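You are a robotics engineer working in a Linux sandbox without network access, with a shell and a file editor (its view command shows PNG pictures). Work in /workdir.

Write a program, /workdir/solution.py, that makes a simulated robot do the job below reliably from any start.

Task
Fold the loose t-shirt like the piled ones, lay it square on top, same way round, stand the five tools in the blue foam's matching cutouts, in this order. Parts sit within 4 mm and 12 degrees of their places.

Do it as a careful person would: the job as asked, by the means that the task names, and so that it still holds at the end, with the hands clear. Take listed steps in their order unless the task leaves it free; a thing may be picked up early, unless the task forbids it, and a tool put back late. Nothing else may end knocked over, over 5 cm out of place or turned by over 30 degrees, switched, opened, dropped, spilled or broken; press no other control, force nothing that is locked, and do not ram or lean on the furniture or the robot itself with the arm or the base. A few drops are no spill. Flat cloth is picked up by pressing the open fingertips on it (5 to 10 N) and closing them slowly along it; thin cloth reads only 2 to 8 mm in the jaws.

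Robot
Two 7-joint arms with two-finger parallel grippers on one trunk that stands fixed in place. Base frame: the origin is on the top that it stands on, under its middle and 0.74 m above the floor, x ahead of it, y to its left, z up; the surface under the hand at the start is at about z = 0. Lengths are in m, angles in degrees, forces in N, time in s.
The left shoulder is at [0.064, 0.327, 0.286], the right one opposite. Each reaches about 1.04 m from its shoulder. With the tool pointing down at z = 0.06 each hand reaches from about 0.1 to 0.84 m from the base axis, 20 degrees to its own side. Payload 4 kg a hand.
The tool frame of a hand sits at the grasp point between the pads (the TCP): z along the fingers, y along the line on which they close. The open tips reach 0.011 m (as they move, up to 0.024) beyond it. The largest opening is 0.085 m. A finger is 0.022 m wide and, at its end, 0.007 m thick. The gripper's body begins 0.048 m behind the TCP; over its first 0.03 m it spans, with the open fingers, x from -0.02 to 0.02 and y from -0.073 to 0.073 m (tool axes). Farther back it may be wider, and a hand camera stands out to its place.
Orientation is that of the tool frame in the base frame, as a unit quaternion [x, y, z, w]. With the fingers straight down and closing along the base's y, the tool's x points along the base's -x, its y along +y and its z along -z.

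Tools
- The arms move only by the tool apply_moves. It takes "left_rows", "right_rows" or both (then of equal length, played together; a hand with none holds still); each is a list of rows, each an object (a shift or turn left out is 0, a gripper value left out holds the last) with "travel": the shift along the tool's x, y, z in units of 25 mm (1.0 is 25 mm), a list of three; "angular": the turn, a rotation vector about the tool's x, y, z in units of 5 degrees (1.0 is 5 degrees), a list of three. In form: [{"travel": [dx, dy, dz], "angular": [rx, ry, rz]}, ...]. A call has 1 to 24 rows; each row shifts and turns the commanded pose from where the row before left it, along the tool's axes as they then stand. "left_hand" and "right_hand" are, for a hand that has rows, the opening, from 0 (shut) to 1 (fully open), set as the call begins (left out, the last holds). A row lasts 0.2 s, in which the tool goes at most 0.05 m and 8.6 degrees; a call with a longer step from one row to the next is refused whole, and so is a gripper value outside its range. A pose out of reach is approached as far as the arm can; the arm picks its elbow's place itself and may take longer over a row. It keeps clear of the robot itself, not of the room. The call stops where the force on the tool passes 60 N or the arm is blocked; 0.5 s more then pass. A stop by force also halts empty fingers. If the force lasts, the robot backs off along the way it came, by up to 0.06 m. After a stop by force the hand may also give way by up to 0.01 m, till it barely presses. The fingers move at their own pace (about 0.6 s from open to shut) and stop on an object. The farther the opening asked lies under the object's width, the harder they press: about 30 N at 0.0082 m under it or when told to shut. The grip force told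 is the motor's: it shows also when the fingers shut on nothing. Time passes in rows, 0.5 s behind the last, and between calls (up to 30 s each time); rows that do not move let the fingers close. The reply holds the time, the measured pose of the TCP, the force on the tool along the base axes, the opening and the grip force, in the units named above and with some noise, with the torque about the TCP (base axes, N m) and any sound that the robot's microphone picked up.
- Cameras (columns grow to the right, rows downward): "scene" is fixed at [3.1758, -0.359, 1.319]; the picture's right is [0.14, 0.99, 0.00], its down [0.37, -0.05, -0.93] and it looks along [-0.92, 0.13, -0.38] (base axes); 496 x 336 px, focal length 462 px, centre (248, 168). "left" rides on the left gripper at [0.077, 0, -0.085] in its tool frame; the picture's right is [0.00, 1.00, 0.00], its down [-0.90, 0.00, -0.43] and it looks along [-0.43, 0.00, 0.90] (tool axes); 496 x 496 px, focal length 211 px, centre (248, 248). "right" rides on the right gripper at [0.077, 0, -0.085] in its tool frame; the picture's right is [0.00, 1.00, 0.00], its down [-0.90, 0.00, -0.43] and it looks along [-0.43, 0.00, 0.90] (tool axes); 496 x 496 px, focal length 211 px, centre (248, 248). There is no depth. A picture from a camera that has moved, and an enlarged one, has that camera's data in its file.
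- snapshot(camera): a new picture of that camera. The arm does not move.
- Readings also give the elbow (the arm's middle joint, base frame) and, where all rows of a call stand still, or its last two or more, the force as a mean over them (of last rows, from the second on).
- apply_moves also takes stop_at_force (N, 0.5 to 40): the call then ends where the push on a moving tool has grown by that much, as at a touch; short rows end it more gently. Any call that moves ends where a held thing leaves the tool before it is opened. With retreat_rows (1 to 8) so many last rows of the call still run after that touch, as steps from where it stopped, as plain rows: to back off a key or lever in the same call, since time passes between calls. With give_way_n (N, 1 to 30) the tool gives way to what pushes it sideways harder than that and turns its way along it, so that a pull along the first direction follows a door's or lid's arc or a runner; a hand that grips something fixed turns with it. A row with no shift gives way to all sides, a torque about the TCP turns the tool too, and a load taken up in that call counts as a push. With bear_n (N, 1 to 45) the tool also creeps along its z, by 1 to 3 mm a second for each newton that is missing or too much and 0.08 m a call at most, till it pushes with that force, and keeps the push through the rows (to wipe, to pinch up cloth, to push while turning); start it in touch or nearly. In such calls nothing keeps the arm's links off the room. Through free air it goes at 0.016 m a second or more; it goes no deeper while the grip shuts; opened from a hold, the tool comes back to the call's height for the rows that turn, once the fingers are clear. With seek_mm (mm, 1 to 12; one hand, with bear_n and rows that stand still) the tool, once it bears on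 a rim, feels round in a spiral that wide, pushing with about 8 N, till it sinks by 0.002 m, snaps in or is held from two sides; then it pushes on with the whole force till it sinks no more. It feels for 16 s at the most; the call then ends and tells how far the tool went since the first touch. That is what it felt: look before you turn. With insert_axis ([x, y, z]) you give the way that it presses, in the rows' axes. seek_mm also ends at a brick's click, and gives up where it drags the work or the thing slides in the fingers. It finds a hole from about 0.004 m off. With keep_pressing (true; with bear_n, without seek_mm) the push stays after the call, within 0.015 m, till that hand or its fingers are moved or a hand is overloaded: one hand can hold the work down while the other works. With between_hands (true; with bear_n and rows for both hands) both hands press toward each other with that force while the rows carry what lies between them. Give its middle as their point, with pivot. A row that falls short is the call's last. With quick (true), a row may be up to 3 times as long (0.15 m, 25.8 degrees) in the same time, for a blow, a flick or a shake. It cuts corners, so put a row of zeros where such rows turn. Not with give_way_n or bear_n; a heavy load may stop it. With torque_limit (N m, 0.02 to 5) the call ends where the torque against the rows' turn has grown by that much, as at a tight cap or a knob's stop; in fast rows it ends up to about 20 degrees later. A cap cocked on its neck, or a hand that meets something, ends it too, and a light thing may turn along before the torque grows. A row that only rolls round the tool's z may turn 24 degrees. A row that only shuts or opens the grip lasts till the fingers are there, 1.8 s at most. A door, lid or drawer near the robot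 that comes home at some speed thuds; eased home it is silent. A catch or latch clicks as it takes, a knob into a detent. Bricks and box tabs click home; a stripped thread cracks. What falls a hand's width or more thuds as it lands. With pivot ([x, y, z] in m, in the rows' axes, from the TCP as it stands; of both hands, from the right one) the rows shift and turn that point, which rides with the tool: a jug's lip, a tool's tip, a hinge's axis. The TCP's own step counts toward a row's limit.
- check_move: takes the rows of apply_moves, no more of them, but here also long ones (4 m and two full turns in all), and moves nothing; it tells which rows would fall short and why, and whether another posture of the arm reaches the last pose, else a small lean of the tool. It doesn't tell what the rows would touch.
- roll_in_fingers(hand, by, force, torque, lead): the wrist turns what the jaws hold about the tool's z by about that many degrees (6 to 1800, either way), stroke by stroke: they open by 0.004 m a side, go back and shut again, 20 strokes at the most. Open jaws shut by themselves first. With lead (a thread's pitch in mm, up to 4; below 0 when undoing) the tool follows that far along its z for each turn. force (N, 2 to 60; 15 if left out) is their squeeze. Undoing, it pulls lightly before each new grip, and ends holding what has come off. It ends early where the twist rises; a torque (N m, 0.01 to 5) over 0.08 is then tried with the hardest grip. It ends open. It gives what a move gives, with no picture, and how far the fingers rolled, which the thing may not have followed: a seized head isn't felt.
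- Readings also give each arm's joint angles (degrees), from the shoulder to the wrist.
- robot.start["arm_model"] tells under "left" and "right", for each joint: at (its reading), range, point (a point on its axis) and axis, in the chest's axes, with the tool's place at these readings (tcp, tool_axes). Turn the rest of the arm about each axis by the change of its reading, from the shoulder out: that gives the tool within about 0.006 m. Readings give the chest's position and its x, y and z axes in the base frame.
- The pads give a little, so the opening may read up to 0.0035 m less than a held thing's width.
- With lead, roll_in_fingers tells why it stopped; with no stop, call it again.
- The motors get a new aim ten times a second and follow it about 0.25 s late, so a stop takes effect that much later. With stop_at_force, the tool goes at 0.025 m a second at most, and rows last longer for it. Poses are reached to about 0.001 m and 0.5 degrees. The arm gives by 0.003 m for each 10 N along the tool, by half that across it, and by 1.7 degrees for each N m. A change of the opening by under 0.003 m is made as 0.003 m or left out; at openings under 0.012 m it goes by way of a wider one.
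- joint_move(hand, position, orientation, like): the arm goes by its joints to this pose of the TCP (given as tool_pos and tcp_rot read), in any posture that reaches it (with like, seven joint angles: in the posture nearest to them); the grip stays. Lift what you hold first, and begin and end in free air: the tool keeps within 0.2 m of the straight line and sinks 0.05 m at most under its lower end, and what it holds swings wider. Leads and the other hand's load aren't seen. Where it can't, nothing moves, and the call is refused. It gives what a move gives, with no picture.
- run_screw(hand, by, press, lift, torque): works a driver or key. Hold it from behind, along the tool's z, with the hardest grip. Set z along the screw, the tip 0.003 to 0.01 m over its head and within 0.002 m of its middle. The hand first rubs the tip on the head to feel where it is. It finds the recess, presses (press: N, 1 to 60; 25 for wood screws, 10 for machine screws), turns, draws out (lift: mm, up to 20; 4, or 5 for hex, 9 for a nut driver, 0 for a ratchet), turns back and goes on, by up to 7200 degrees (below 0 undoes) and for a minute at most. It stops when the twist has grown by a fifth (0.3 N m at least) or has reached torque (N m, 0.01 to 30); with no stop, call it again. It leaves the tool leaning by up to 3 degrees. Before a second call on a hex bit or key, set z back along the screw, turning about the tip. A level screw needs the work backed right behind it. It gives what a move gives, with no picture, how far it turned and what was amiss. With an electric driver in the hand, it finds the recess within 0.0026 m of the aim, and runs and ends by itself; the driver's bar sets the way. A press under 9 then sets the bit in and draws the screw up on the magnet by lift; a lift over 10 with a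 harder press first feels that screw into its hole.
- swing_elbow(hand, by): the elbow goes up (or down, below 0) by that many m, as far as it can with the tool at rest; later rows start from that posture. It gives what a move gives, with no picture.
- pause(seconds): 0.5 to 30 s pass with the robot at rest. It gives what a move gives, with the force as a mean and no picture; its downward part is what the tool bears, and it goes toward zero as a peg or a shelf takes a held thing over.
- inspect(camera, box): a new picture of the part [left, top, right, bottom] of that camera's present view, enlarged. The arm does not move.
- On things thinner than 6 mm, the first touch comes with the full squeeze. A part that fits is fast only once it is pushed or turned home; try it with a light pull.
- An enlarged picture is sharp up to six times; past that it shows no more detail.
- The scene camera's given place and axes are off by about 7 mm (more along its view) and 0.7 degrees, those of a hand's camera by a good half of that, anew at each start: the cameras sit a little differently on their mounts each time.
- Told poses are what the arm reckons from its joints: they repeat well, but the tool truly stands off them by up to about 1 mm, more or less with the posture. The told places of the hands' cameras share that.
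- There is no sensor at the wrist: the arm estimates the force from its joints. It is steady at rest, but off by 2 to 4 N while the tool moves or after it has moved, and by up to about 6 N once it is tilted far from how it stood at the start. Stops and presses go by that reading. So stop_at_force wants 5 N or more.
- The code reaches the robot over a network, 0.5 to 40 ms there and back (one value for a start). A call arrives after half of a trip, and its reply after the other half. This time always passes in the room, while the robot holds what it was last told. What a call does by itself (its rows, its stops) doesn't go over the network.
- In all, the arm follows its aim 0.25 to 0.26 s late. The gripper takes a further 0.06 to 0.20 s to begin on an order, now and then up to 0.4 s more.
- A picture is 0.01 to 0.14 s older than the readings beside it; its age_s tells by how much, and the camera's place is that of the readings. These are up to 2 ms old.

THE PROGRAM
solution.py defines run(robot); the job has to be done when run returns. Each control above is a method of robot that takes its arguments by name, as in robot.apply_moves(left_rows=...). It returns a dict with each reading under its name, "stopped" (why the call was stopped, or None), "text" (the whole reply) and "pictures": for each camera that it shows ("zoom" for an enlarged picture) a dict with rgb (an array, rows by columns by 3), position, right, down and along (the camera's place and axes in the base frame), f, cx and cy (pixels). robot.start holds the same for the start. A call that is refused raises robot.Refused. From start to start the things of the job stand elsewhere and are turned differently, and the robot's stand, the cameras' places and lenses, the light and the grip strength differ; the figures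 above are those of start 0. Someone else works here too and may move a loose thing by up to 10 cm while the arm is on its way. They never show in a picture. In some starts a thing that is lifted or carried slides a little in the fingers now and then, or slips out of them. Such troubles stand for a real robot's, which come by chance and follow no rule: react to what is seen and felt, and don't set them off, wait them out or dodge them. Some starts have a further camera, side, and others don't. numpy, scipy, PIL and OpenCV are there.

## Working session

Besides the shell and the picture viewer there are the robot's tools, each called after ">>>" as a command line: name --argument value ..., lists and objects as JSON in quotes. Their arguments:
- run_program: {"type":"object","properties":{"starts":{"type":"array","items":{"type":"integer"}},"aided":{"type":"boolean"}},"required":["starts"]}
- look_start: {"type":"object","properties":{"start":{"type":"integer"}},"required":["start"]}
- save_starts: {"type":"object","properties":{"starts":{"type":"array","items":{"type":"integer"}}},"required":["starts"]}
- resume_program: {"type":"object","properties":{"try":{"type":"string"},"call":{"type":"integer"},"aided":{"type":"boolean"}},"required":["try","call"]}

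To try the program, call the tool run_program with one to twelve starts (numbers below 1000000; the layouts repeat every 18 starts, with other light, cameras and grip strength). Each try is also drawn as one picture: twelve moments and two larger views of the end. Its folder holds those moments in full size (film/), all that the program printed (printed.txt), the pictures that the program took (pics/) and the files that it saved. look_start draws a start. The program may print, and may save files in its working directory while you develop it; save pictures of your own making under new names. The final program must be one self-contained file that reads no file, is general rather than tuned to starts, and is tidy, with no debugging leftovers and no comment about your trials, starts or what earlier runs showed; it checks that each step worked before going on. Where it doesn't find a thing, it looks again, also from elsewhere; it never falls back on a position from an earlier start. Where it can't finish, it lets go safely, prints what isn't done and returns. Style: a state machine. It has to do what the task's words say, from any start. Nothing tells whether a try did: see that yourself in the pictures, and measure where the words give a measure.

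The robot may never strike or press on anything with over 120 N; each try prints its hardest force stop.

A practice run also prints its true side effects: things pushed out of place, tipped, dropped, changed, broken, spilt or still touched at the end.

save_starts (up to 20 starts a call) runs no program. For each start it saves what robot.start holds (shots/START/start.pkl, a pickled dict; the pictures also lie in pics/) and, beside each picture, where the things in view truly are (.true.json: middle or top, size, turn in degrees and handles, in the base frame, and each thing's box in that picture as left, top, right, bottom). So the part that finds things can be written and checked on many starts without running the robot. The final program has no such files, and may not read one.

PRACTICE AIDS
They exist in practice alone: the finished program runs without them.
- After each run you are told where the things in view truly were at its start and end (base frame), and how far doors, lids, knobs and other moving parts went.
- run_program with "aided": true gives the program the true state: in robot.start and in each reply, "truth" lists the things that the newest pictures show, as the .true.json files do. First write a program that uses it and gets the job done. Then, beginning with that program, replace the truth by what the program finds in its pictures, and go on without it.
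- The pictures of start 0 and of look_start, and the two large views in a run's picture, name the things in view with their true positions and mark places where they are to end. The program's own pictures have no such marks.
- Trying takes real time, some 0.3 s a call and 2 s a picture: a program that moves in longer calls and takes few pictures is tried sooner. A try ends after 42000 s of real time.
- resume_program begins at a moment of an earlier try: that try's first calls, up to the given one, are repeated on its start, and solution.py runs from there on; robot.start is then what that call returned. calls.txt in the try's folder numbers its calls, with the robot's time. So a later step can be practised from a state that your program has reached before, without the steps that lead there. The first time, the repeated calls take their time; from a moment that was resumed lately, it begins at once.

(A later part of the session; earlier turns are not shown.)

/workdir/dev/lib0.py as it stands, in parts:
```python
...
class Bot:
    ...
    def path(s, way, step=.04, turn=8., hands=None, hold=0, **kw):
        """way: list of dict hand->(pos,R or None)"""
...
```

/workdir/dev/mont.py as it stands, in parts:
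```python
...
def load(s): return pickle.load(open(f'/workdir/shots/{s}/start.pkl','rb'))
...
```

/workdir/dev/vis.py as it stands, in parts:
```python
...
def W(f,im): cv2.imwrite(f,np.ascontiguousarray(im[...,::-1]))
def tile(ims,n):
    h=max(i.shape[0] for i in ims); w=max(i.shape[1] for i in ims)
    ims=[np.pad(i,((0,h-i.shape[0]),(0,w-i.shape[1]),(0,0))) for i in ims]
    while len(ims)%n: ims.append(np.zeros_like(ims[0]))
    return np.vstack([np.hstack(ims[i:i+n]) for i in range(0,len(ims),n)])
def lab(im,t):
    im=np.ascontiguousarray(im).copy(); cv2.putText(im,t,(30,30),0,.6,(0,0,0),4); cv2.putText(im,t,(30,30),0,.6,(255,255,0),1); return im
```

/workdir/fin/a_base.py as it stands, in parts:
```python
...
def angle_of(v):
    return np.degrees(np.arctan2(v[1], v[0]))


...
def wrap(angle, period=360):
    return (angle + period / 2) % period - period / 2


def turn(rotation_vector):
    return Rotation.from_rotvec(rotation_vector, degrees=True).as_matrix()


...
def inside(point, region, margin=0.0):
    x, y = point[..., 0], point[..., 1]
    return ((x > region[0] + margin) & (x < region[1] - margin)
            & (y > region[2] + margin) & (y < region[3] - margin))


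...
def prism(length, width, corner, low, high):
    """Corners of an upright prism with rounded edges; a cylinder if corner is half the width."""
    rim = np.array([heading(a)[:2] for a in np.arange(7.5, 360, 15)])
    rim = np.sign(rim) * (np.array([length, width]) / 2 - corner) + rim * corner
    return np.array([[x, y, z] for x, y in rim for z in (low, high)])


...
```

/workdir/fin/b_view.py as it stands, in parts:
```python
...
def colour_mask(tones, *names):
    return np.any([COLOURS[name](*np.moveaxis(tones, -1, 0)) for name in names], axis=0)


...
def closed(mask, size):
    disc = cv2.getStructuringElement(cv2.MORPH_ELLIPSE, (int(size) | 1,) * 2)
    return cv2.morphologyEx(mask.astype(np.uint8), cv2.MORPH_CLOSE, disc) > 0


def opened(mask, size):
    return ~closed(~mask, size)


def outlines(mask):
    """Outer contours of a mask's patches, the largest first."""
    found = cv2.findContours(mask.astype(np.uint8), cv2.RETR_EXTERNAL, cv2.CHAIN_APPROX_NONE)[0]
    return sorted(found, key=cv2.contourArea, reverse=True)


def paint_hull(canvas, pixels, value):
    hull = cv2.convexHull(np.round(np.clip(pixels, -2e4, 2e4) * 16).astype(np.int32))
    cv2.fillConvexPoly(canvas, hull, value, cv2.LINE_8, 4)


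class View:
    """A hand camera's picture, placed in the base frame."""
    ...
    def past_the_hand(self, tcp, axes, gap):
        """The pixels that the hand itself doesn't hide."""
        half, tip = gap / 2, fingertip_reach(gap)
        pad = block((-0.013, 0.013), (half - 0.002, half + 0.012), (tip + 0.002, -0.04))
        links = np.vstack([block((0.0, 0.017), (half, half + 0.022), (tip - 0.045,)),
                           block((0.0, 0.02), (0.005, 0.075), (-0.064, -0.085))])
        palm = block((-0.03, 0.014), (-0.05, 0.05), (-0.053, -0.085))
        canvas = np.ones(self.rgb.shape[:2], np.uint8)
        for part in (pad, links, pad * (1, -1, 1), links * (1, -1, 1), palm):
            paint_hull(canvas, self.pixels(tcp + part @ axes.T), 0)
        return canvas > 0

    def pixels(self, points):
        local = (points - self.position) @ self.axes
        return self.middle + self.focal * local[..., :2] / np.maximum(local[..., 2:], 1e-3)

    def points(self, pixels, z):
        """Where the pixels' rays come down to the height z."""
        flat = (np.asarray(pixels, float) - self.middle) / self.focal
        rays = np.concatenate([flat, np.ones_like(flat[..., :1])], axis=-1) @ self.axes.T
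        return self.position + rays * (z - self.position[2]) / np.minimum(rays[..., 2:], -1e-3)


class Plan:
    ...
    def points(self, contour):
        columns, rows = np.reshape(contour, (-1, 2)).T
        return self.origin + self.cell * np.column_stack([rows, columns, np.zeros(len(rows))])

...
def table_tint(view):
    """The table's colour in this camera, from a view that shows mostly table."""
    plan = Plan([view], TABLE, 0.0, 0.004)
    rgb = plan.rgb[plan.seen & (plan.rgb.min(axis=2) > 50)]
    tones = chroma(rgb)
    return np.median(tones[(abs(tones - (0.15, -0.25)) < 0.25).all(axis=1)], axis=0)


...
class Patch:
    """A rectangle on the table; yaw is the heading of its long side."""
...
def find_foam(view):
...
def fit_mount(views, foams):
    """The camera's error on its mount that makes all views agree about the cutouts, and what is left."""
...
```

View /workdir/v/a.png

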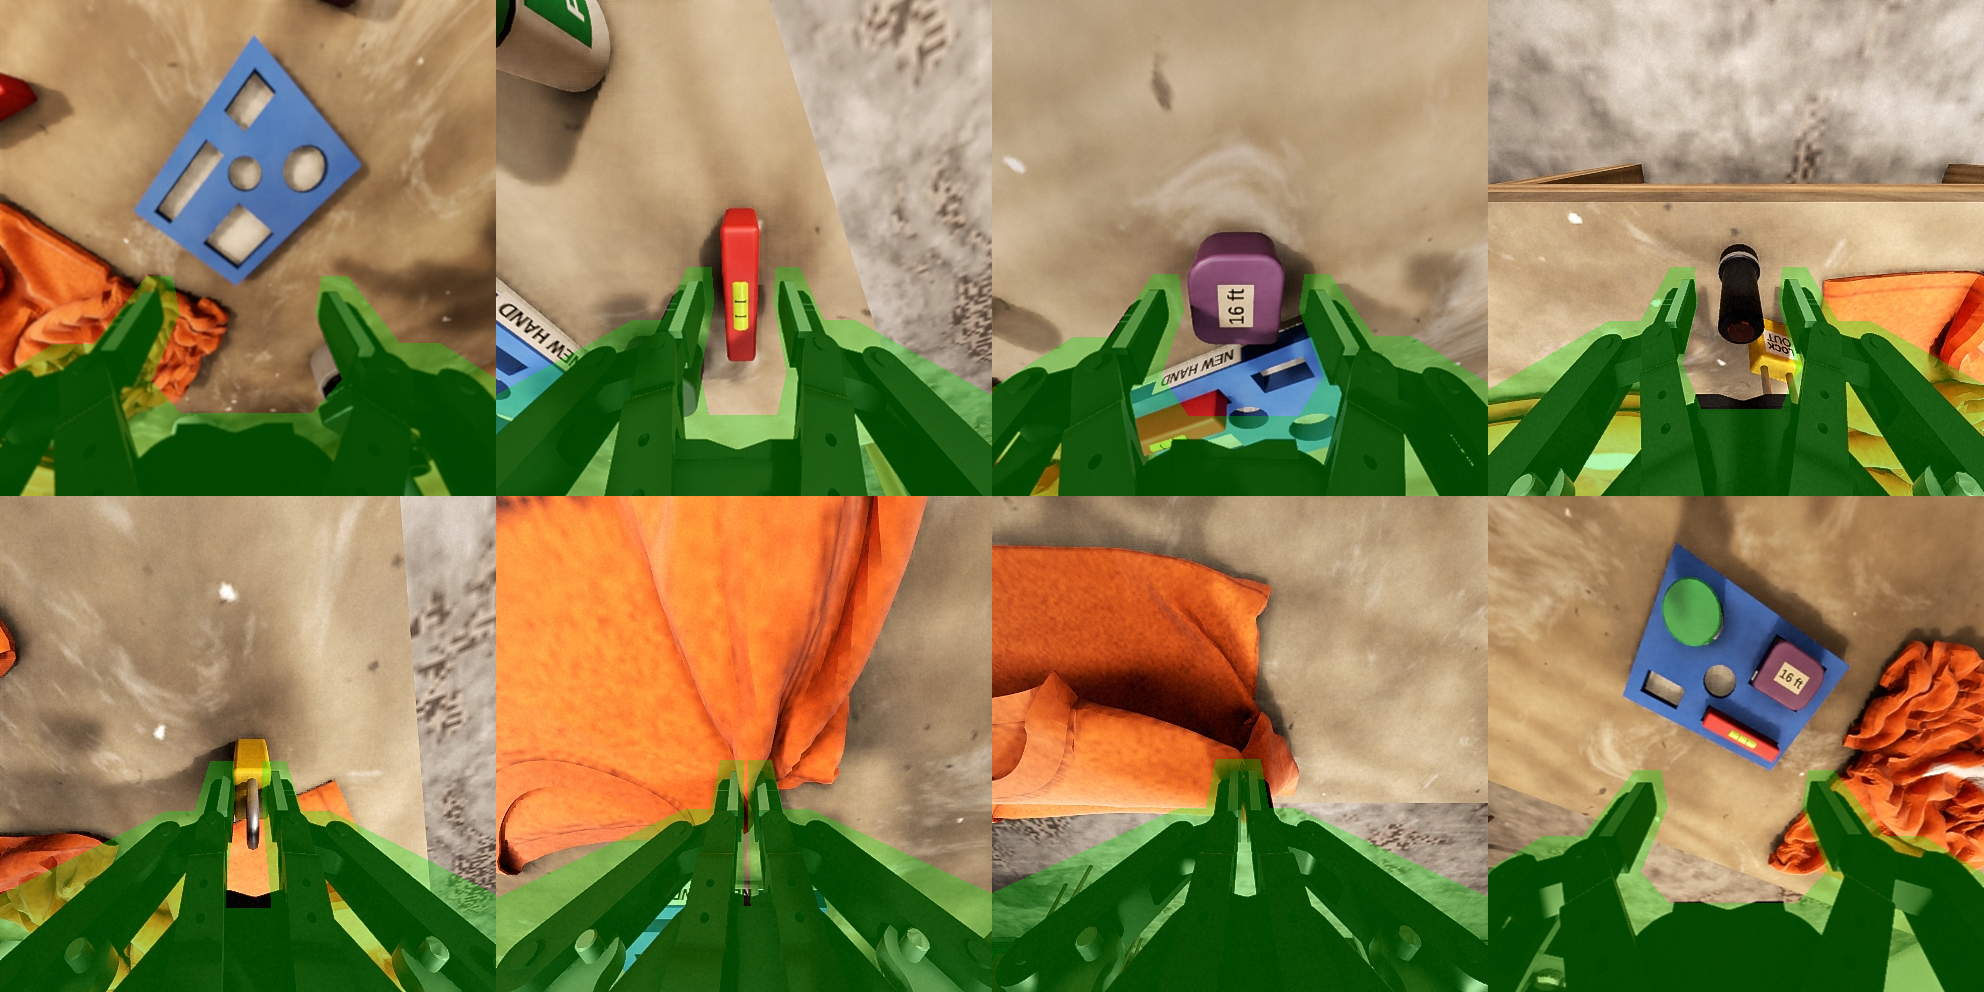

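```bash
cd /workdir; sed -i 's/palm = block((-0.03, 0.014), (-0.05, 0.05), (-0.053, -0.085))/palm = block((-0.03, 0.02), (-0.05, 0.05), (-0.052, -0.085))/' fin/b_view.py
cat > fin/c_tools.py <<'E'
# ------------------------------------------------------------------------------------- tools

@dataclass
class Tool:
    name: str
    size: tuple         # length, width and height when it stands
    grip: float         # how far above its foot the fingertips take it
    parts: list         # (colour, corners over its foot) of convex parts, the most telling first
    marks: tuple = ()   # further colours that show on it

    @property
    def round(self):
        return self.size[0] == self.size[1]

    @property
    def rests(self):
        """The ways it can lie on a level top, standing first."""
        return [turn(r) for r in ([0 * Z, 90 * Y] if self.round else [0 * Z, 90 * Y, 90 * X, 180 * X])]


SHACKLE_LEG = prism(0.006, 0.006, 0.003, 0.044, 0.068)
TOOLS = [
    Tool('level', (0.09, 0.018, 0.034), 0.021,
         [('red', prism(0.09, 0.018, 0.002, 0, 0.032)), ('yellow', prism(0.03, 0.008, 0.001, 0.029, 0.034))]),
    Tool('tape', (0.06, 0.05, 0.034), 0.021,
         [('purple', prism(0.06, 0.05, 0.012, 0, 0.033)), ('white', prism(0.026, 0.018, 0.001, 0.033, 0.034))]),
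    Tool('jar', (0.044, 0.044, 0.057), 0.030,
         [('green', prism(0.044, 0.044, 0.022, 0.046, 0.057)), ('white', prism(0.042, 0.042, 0.021, 0, 0.046))]),
    Tool('penlight', (0.031, 0.031, 0.072), 0.036,
         [('black', prism(0.024, 0.024, 0.012, 0.016, 0.07)), ('black', prism(0.031, 0.031, 0.0155, 0, 0.016)),
          ('cloth', prism(0.014, 0.014, 0.007, 0.07, 0.072))], ('white',)),
    Tool('padlock', (0.038, 0.022, 0.076), 0.026,
         [('yellow', prism(0.038, 0.022, 0.002, 0, 0.044)), ('white', SHACKLE_LEG + 0.012 * X),
          ('white', SHACKLE_LEG - 0.012 * X), ('white', prism(0.024, 0.006, 0.003, 0.068, 0.076))]),
]


@dataclass
class Sighting:
    tool: Tool
    centre: np.ndarray
    axes: np.ndarray
    quality: float = 0.0

    @property
    def stands(self):
        return self.axes[2, 2] > 0.9

    @property
    def height(self):
        return abs(self.axes[2]) @ self.tool.size

    @property
    def foot(self):
        return self.centre - Z * self.height / 2

    @property
    def footprint(self):
        first, second = np.argsort(abs(self.axes[2]))[:2]
        return Patch(self.centre, angle_of(self.axes[:, first]), self.tool.size[first], self.tool.size[second])

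    def parts(self):
        return [self.centre + (corners - Z * self.tool.size[2] / 2) @ self.axes.T for _, corners in self.tool.parts]


class Match:
    """Scores poses of a tool by how well its drawn parts cover their colours near a patch of the view."""

    def __init__(self, view, tool, patch):
        self.view, self.tool = view, tool
        reach = 0.075 * view.focal / view.position[2]
        middle = patch.reshape(-1, 2).mean(axis=0)
        self.corner = np.maximum(middle - reach, 0).astype(int)
        window = np.s_[self.corner[1]:int(middle[1] + reach), self.corner[0]:int(middle[0] + reach)]
        tones, self.clear = view.tones[window], view.clear[window]
        colours = [colour for colour, _ in tool.parts]
        foreign = ~colour_mask(tones, *colours, *tool.marks)
        self.merit = np.zeros((len(colours) + 1,) + foreign.shape, np.float32)
        for k, colour in enumerate(colours, 1):
            merit = (colour_mask(tones, colour) * 1.0 - foreign) * self.clear * (1 if colour == colours[0] else 0.5)
            self.merit[k] = cv2.GaussianBlur(merit, (0, 0), reach / 100)
        self.patch = cv2.drawContours(np.zeros(foreign.shape, np.uint8), [patch - self.corner], -1, 1, -1) > 0
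        self.own = colour_mask(tones, colours[0]) & self.clear
        self.middle = np.argwhere(self.patch).mean(axis=0)[::-1] + self.corner

    def draw(self, sighting):
        canvas = np.zeros(self.clear.shape, np.uint8)
        parts = sighting.parts()
        toward = (self.view.position - sighting.centre) @ sighting.axes[:, 2]
        for k in np.argsort([corners[:, 2].mean() * toward for _, corners in self.tool.parts]):
            paint_hull(canvas, self.view.pixels(parts[k]) - self.corner, int(k) + 1)
        return canvas

    def score(self, sighting):
        canvas = self.draw(sighting)
        rows, columns = np.nonzero(canvas)
        return self.merit[canvas[rows, columns], rows, columns].sum()

    def fit(self, rest, floor):
        """The best pose for one way of resting on a top at the height floor."""
        def pose(x, y, yaw):
            return Sighting(self.tool, vec(x, y, floor + abs(rest[2]) @ self.tool.size / 2), turn(Z * yaw) @ rest)

        def on_patch(yaw):
            part = pose(0, 0, yaw).parts()[0].mean(axis=0)
            return np.append((self.view.points(self.middle, part[2]) - part)[:2], yaw)

        yaws = [0] if self.tool.round and rest[2, 2] > 0.9 else np.arange(0, 360, 15)
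        best = max(map(on_patch, yaws), key=lambda p: self.score(pose(*p)))
        for step in (1, 0.25):
            simplex = best + np.vstack([np.zeros(3), np.diag([0.004, 0.004, 8]) * step])
            best = minimize(lambda p: -self.score(pose(*p)), best, method='Nelder-Mead',
                            options={'initial_simplex': simplex, 'maxfev': 60}).x
        found = pose(*best)
        drawn = self.draw(found) > 0
        possible = (abs(self.merit).max(axis=0) * drawn).sum() + (self.own & self.patch & ~drawn).sum()
        found.quality = self.score(found) / (possible + 1)
        return found


def find_tool(view, tool, region=TABLE, floors=lambda place: (0.0,), rests=None):
    """The best sighting of the tool within the region, or None. floors(place) gives what it may rest on."""
    mask = colour_mask(view.tones, tool.parts[0][0]) & view.clear
    per_metre = view.focal / view.position[2]
    found = []
    for patch in outlines(opened(closed(mask, 0.011 * per_metre), 0.005 * per_metre)):
        rim = view.points(patch.reshape(-1, 2), tool.size[2] / 2)
        place, area = rim.mean(axis=0), cv2.contourArea(np.float32(rim[:, :2]))
        if 0.0003 < area < 0.009 and inside(place, region):
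            match = Match(view, tool, patch)
            fits = [match.fit(rest, floor) for rest in tool.rests[:rests] for floor in floors(place)]
            found.append(max(fits, key=lambda s: s.quality + 0.04 * s.stands))
    return max((s for s in found if s.quality > 0.45), key=lambda s: s.quality, default=None)


E
cat > /tmp/h.py <<'E'
import sys,json,glob,os,pickle,time; sys.path.insert(0,'/workdir/dev')
for f in sorted(glob.glob('/workdir/fin/[a-d]_*.py')): exec(open(f).read())
from vis import W,tile,lab
np.set_printoptions(precision=2,suppress=True,linewidth=150)
def V(f,mount=np.zeros(6),tint=np.zeros(2)):
    j=json.load(open(f+'.json')); v=View(pickle.load(open(f+'.pkl','rb')),np.array(j['pos']),np.array(j['rot']),j['gap'],mount,tint); v.truth=j['truth']; return v
def cal(d,h):
    tint=table_tint(V(d+'sv'+h)); vs=[V(d+f'cal{h}{k}',tint=tint) for k in range(4)]; fs=[find_foam(v) for v in vs]
    return fit_mount(vs,fs)[0],tint
def over(v,s,size=300,half=.07):
    im=v.rgb.astype(np.uint8).copy(); c=v.pixels(s.centre); r=half*v.focal/np.linalg.norm(v.position-s.centre); k=size/2/r
    im=cv2.warpAffine(im,np.float32([[k,0,size/2-k*c[0]],[0,k,size/2-k*c[1]]]),(size,size),flags=cv2.INTER_CUBIC)
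    for P in s.parts(): cv2.polylines(im,[cv2.convexHull(np.int32(((v.pixels(P)-c)*k+size/2)*16))],True,(0,255,255),1,cv2.LINE_AA,4)
    return im
E
cat > /tmp/t2.py <<'E'
exec(open('/tmp/h.py').read())
ims=[]
for s in (0,1,7,13,14,3):
    d=f'runs/011_start{s}/'; m,t=cal(d,'r')
    for tool in TOOLS:
        mm,tt=(m,t) if tool.name in('level','tape','jar') else (np.zeros(6),table_tint(V(d+'svl')))
        for kind in ('zoom','above','open'):
            if not os.path.exists(d+tool.name+'0_'+kind+'.pkl'): continue
            v=V(d+tool.name+'0_'+kind,mm,tt); t0=time.time(); f=find_tool(v,tool); T=[x for x in v.truth if tool.name in x['name']]
            if f is None or not T: print(s,tool.name,kind,f and f.quality,len(T)); continue
            print(s,tool.name,kind,(f.centre-T[0]['centre'])*1000,'' if tool.round else round(wrap(angle_of(f.axes[:,0])-T[0]['yaw'],180),1),round(f.quality,2),f.stands,round(time.time()-t0,1))
            if kind!='above' and s in(0,13,14): ims.append(lab(over(v,f),f'{s}'))
W('v/a.png',tile(ims,6))
E
python3 /tmp/t2.py
```

```text
0 level zoom [-0.77 -0.15  0.  ] -0.1 0.96 True 0.6
0 level above [-0.85 -0.04  0.  ] -0.9 0.9 True 0.2
0 level open [-1.13 -0.9   0.  ] -0.1 0.91 True 0.4
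0 tape zoom [-1.9  -0.22  0.  ] 0.8 0.75 True 1.0
0 tape above [-2.52 -1.08  0.  ] 2.5 0.87 True 0.3
0 tape open [-2.43 -0.94  0.  ] 0.8 0.71 True 0.4
0 jar zoom [-0.74  0.28 -0.5 ]  0.89 True 0.4
0 jar above [-0.26  0.07 -0.5 ]  0.91 True 0.1
0 jar open [-1.38 -0.03 -0.5 ]  0.89 True 0.2
0 penlight zoom [ 2.32 -1.53  0.  ]  0.95 True 0.4
0 penlight above [-0.6 -2.6  0. ]  0.59 True 0.2
0 penlight open [ 0.1  -2.09  0.  ]  0.83 True 0.1
0 padlock zoom [ 1.72 -3.82  0.  ] 0.1 0.79 True 0.8
0 padlock above [ 1.39 -3.22  0.  ] 2.4 0.65 True 0.5
0 padlock open [-11.27   9.65 -19.  ] 1.2 0.71 False 0.8
1 level zoom [-0.13  0.06  0.  ] -0.3 0.95 True 0.6
1 level above [-0.15  0.25  0.  ] 0.7 0.91 True 0.3
1 level open [-1.71 -2.05  0.  ] -0.1 0.91 True 0.2
1 tape zoom [-0.39  2.1   0.  ] -0.5 0.84 True 1.1
1 tape above [-1.01  2.05  0.  ] 0.3 0.85 True 0.4
1 tape open [-2.72  3.59  0.  ] -0.9 0.75 True 0.7
1 jar zoom [-0.3   0.97 -0.5 ]  0.86 True 0.5
1 jar above [-0.03  0.88 -0.5 ]  0.79 True 0.1
1 jar open [-2.59  1.13 -0.5 ]  0.8 True 0.2
1 penlight zoom [-6.29  3.36  0.  ]  0.94 True 0.3
1 penlight above [-5.6   3.09  0.  ]  0.61 True 0.1
1 penlight open [-8.04  2.7   0.  ]  0.91 True 0.1
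1 padlock zoom None 1
1 padlock above [-361.92  -85.49    0.  ] -62.2 0.59 True 0.9
1 padlock open None 1
7 level zoom [ 1.92 -0.82  0.  ] 0.1 0.96 True 0.8
7 level above [ 1.65 -0.33  0.  ] 1.0 0.93 True 0.1
7 level open [ 2.   -1.16  0.  ] -0.0 0.96 True 0.2
7 tape zoom [ 1.39 -0.9   0.  ] 0.4 0.75 True 0.7
7 tape above [ 1.72 -1.34  0.  ] 0.1 0.84 True 0.3
7 tape open [-120.38  131.87    0.  ] 5.0 0.79 True 0.4
7 jar zoom [ 1.12  0.2  -0.5 ]  0.86 True 0.4
7 jar above [ 0.86  0.21 -0.5 ]  0.83 True 0.1
7 jar open [ 0.65 -0.85 -0.5 ]  0.8 True 0.1
7 penlight zoom [0.32 3.92 0.  ]  0.97 True 0.3
7 penlight above [-278.18  403.02  -20.5 ]  0.83 False 0.1
7 penlight open [-2.14  2.99  0.  ]  0.88 True 0.1
7 padlock zoom [0.18 4.89 0.  ] -0.6 0.81 True 0.6
7 padlock above [0.58 4.72 0.  ] 0.7 0.71 True 0.1
7 padlock open [-18.8    1.87 -19.  ] 1.5 0.53 False 0.3
13 level zoom [0.35 0.44 0.  ] 0.4 0.97 True 0.9
13 level above [-0.01  0.64  0.  ] 0.5 0.94 True 0.2
13 level open [-0.06  0.11  0.  ] 0.3 0.98 True 0.4
13 tape zoom [0.5  0.24 0.  ] 1.0 0.84 True 1.0
13 tape above [ 0.22 -0.15  0.  ] 1.7 0.85 True 0.3
13 tape open [ 0.9  -0.98  0.  ] 2.6 0.73 True 0.5
13 jar zoom [ 0.38  0.4  -0.5 ]  0.87 True 0.4
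13 jar above [ 0.23  0.41 -0.5 ]  0.9 True 0.1
13 jar open [ 0.57  0.53 -0.5 ]  0.9 True 0.1
13 penlight zoom [-3.72 -0.53  0.  ]  0.9 True 0.4
13 penlight above [-4.03 -0.93  0.  ]  0.67 True 0.1
13 penlight open [-5.06 -0.94  0.  ]  0.74 True 0.1
13 padlock zoom [ 0.44 -3.75  0.  ] 0.0 0.69 True 0.9
13 padlock above [ 0.57 -3.52  0.  ] 0.2 0.64 True 0.6
13 padlock open None 1
14 level zoom [ 0.57 -0.91  0.  ] 0.3 0.98 True 0.9
14 level above [ 0.39 -1.16  0.  ] 0.2 0.96 True 0.3
14 level open [-0.43 -2.15  0.  ] 0.2 0.93 True 0.4
14 tape zoom [ 0.36 -0.15  0.  ] 1.0 0.82 True 1.0
14 tape above [-0.   -0.34  0.  ] 1.8 0.84 True 0.3
14 tape open [-0.94  1.15  0.  ] 0.8 0.71 True 0.4
14 jar zoom [ 0.22 -0.66 -0.5 ]  0.89 True 0.4
14 jar above [-0.14 -0.85 -0.5 ]  0.95 True 0.1
14 jar open [-0.75 -0.54 -0.5 ]  0.95 True 0.1
14 penlight zoom [-4.33 -3.13  0.  ]  0.76 True 0.6
14 penlight above [-4.06 -3.01  0.  ]  0.96 True 0.2
14 penlight open [-11.96  -3.83   0.  ]  0.73 True 0.3
14 padlock zoom [-1.87 -4.43  0.  ] -0.3 0.82 True 0.9
14 padlock above [-1.86 -4.49  0.  ] -0.4 0.72 True 0.2
14 padlock open [-4.14 -5.84  0.  ] 1.6 0.65 True 0.4
3 level zoom [0.51 0.46 0.  ] -0.7 0.91 True 0.9
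3 level above [0.14 1.08 0.  ] -0.5 0.71 True 0.2
3 level open [-0.19  2.08  0.  ] -1.3 0.88 True 0.6
3 tape zoom [0.52 0.09 0.  ] 0.5 0.89 True 1.0
3 tape above [-0.37 -0.3   0.  ] 2.1 0.85 True 0.3
3 tape open [ 0.79 -0.56  0.  ] -0.1 0.82 True 0.4
3 jar zoom [-0.13  0.09 -0.5 ]  0.91 True 0.4
3 jar above [ 0.35 -0.76 -0.5 ]  0.9 True 0.0
3 jar open [ 1.47 -0.36  2.  ]  0.89 False 0.1
```

View /workdir/v/a.png

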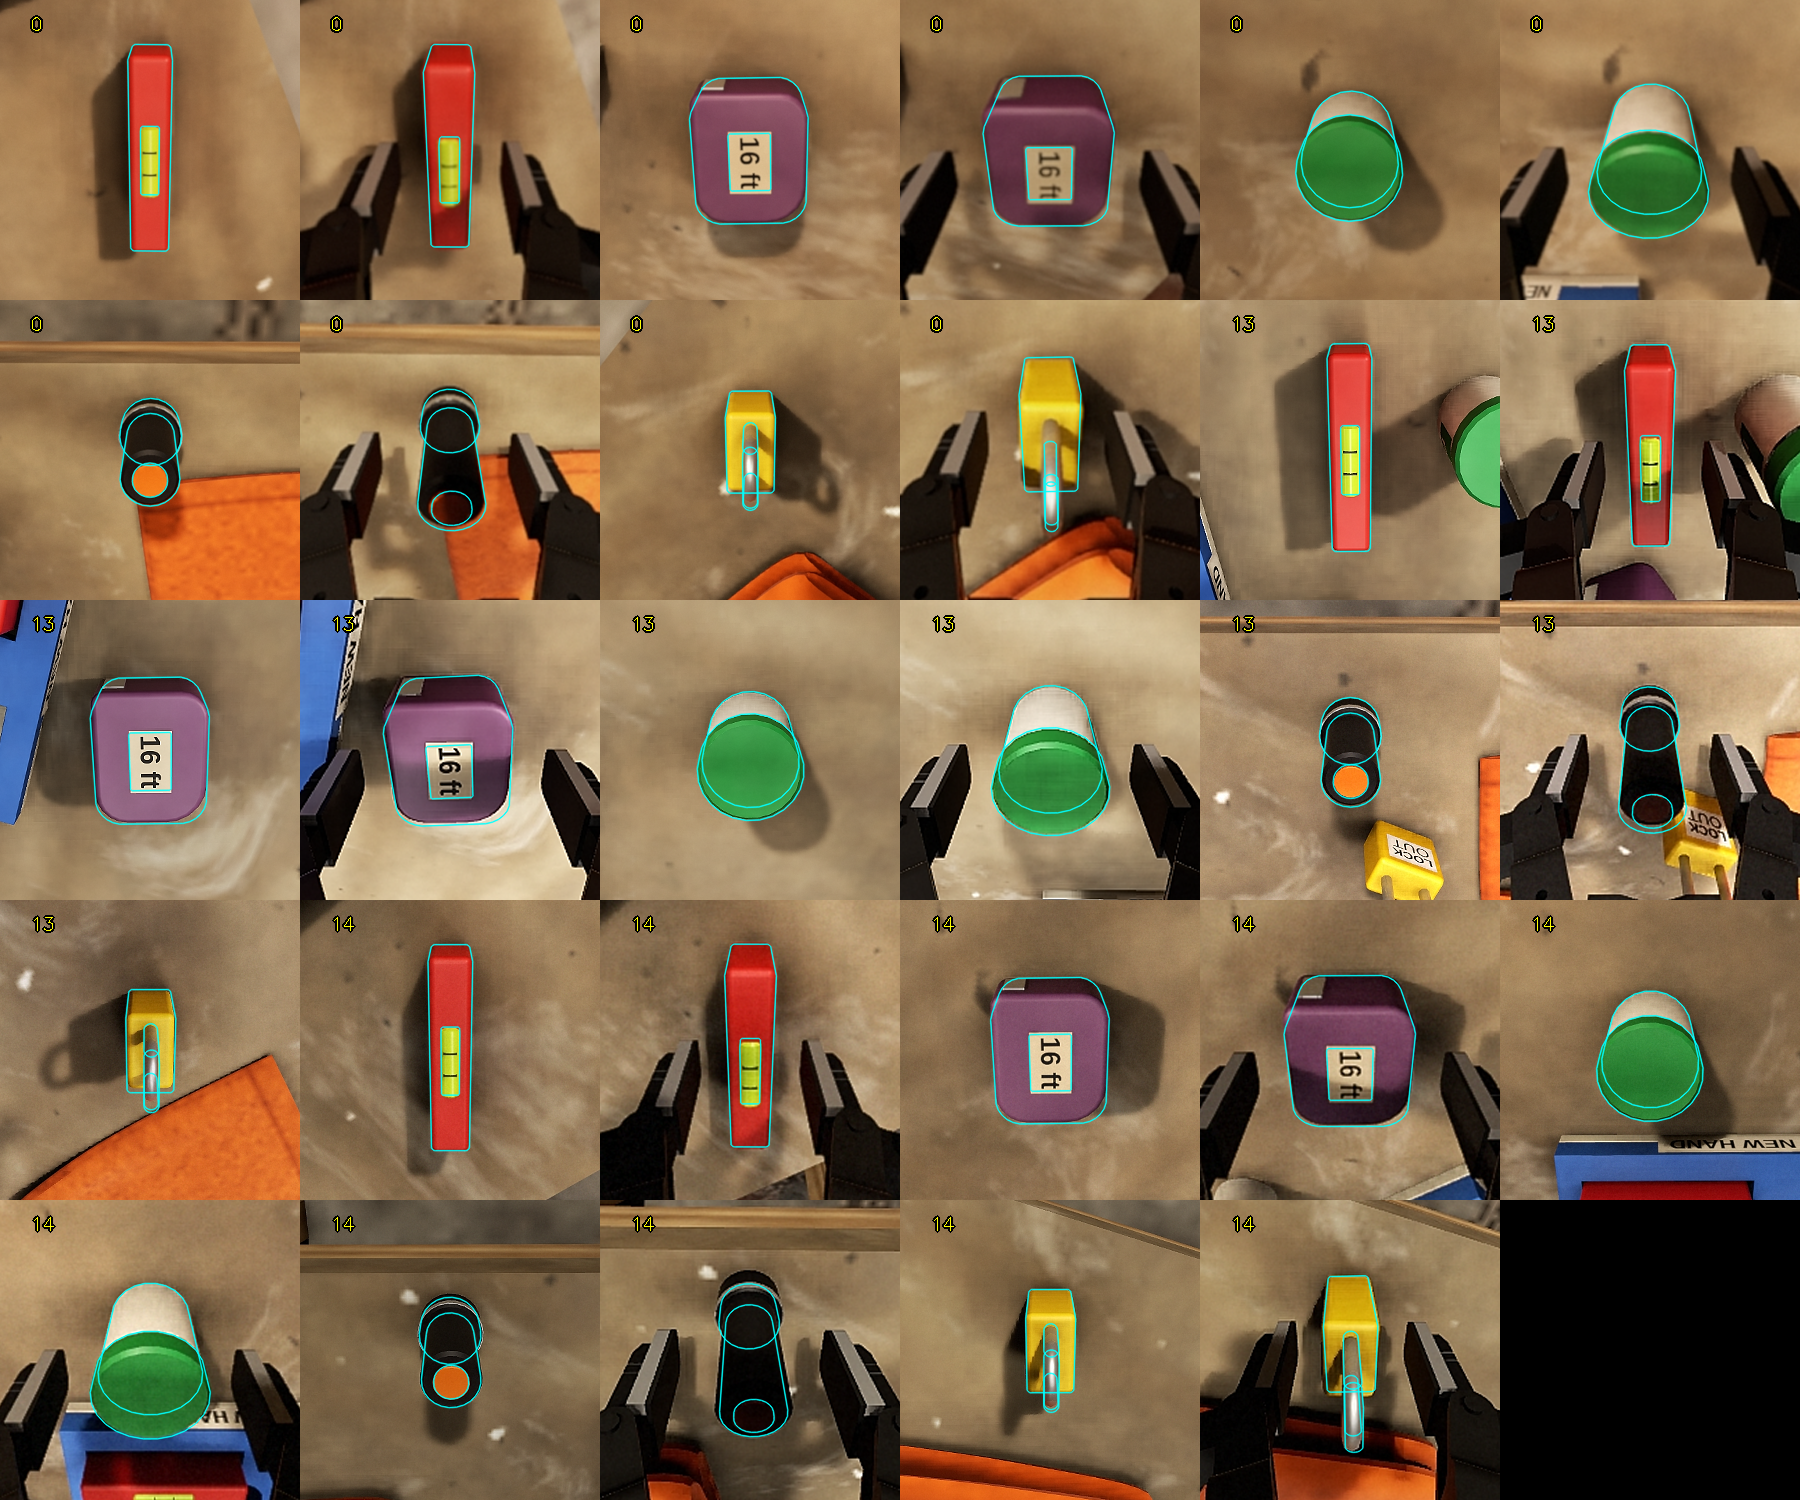

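```bash
cd /workdir; cat > /tmp/t3.py <<'E'
exec(open('/tmp/h.py').read())
PAL={'cloth':(255,128,0),'red':(255,0,0),'purple':(160,0,200),'green':(0,200,0),'yellow':(255,255,0),'blue':(0,0,255),'black':(0,0,0),'white':(255,255,255)}
def classes(v):
    im=np.full(v.rgb.shape,128,np.uint8)
    for n in ('white','cloth','red','purple','green','blue','yellow','black'): im[colour_mask(v.tones,n)]=PAL[n]
    im[~v.clear]=(0,80,80); return im
if __name__=='__main__':
    a=[];b=[]
    for f in sys.argv[1:]:
        d=os.path.dirname(f)+'/'; ref=[x for x in (d+'svl',d+'il') if os.path.exists(x+'.json')][0]
        if f[-1]=='r' or any(k in f for k in('level','tape','jar')): ref=ref[:-1]+'r'
        v=V(f,tint=table_tint(V(ref))); a.append(v.rgb.astype(np.uint8)); b.append(classes(v))
    W('v/a.png',tile(a[:4]+b[:4]+a[4:]+b[4:],4))
E
python3 /tmp/t3.py runs/011_start1/padlock0_zoom runs/011_start1/padlock0_above runs/011_start7/penlight0_above runs/011_start13/padlock0_open runs/013_start1/il runs/013_start13/il runs/013_start3/il runs/013_start9/ir
```

```text
(no output)
```

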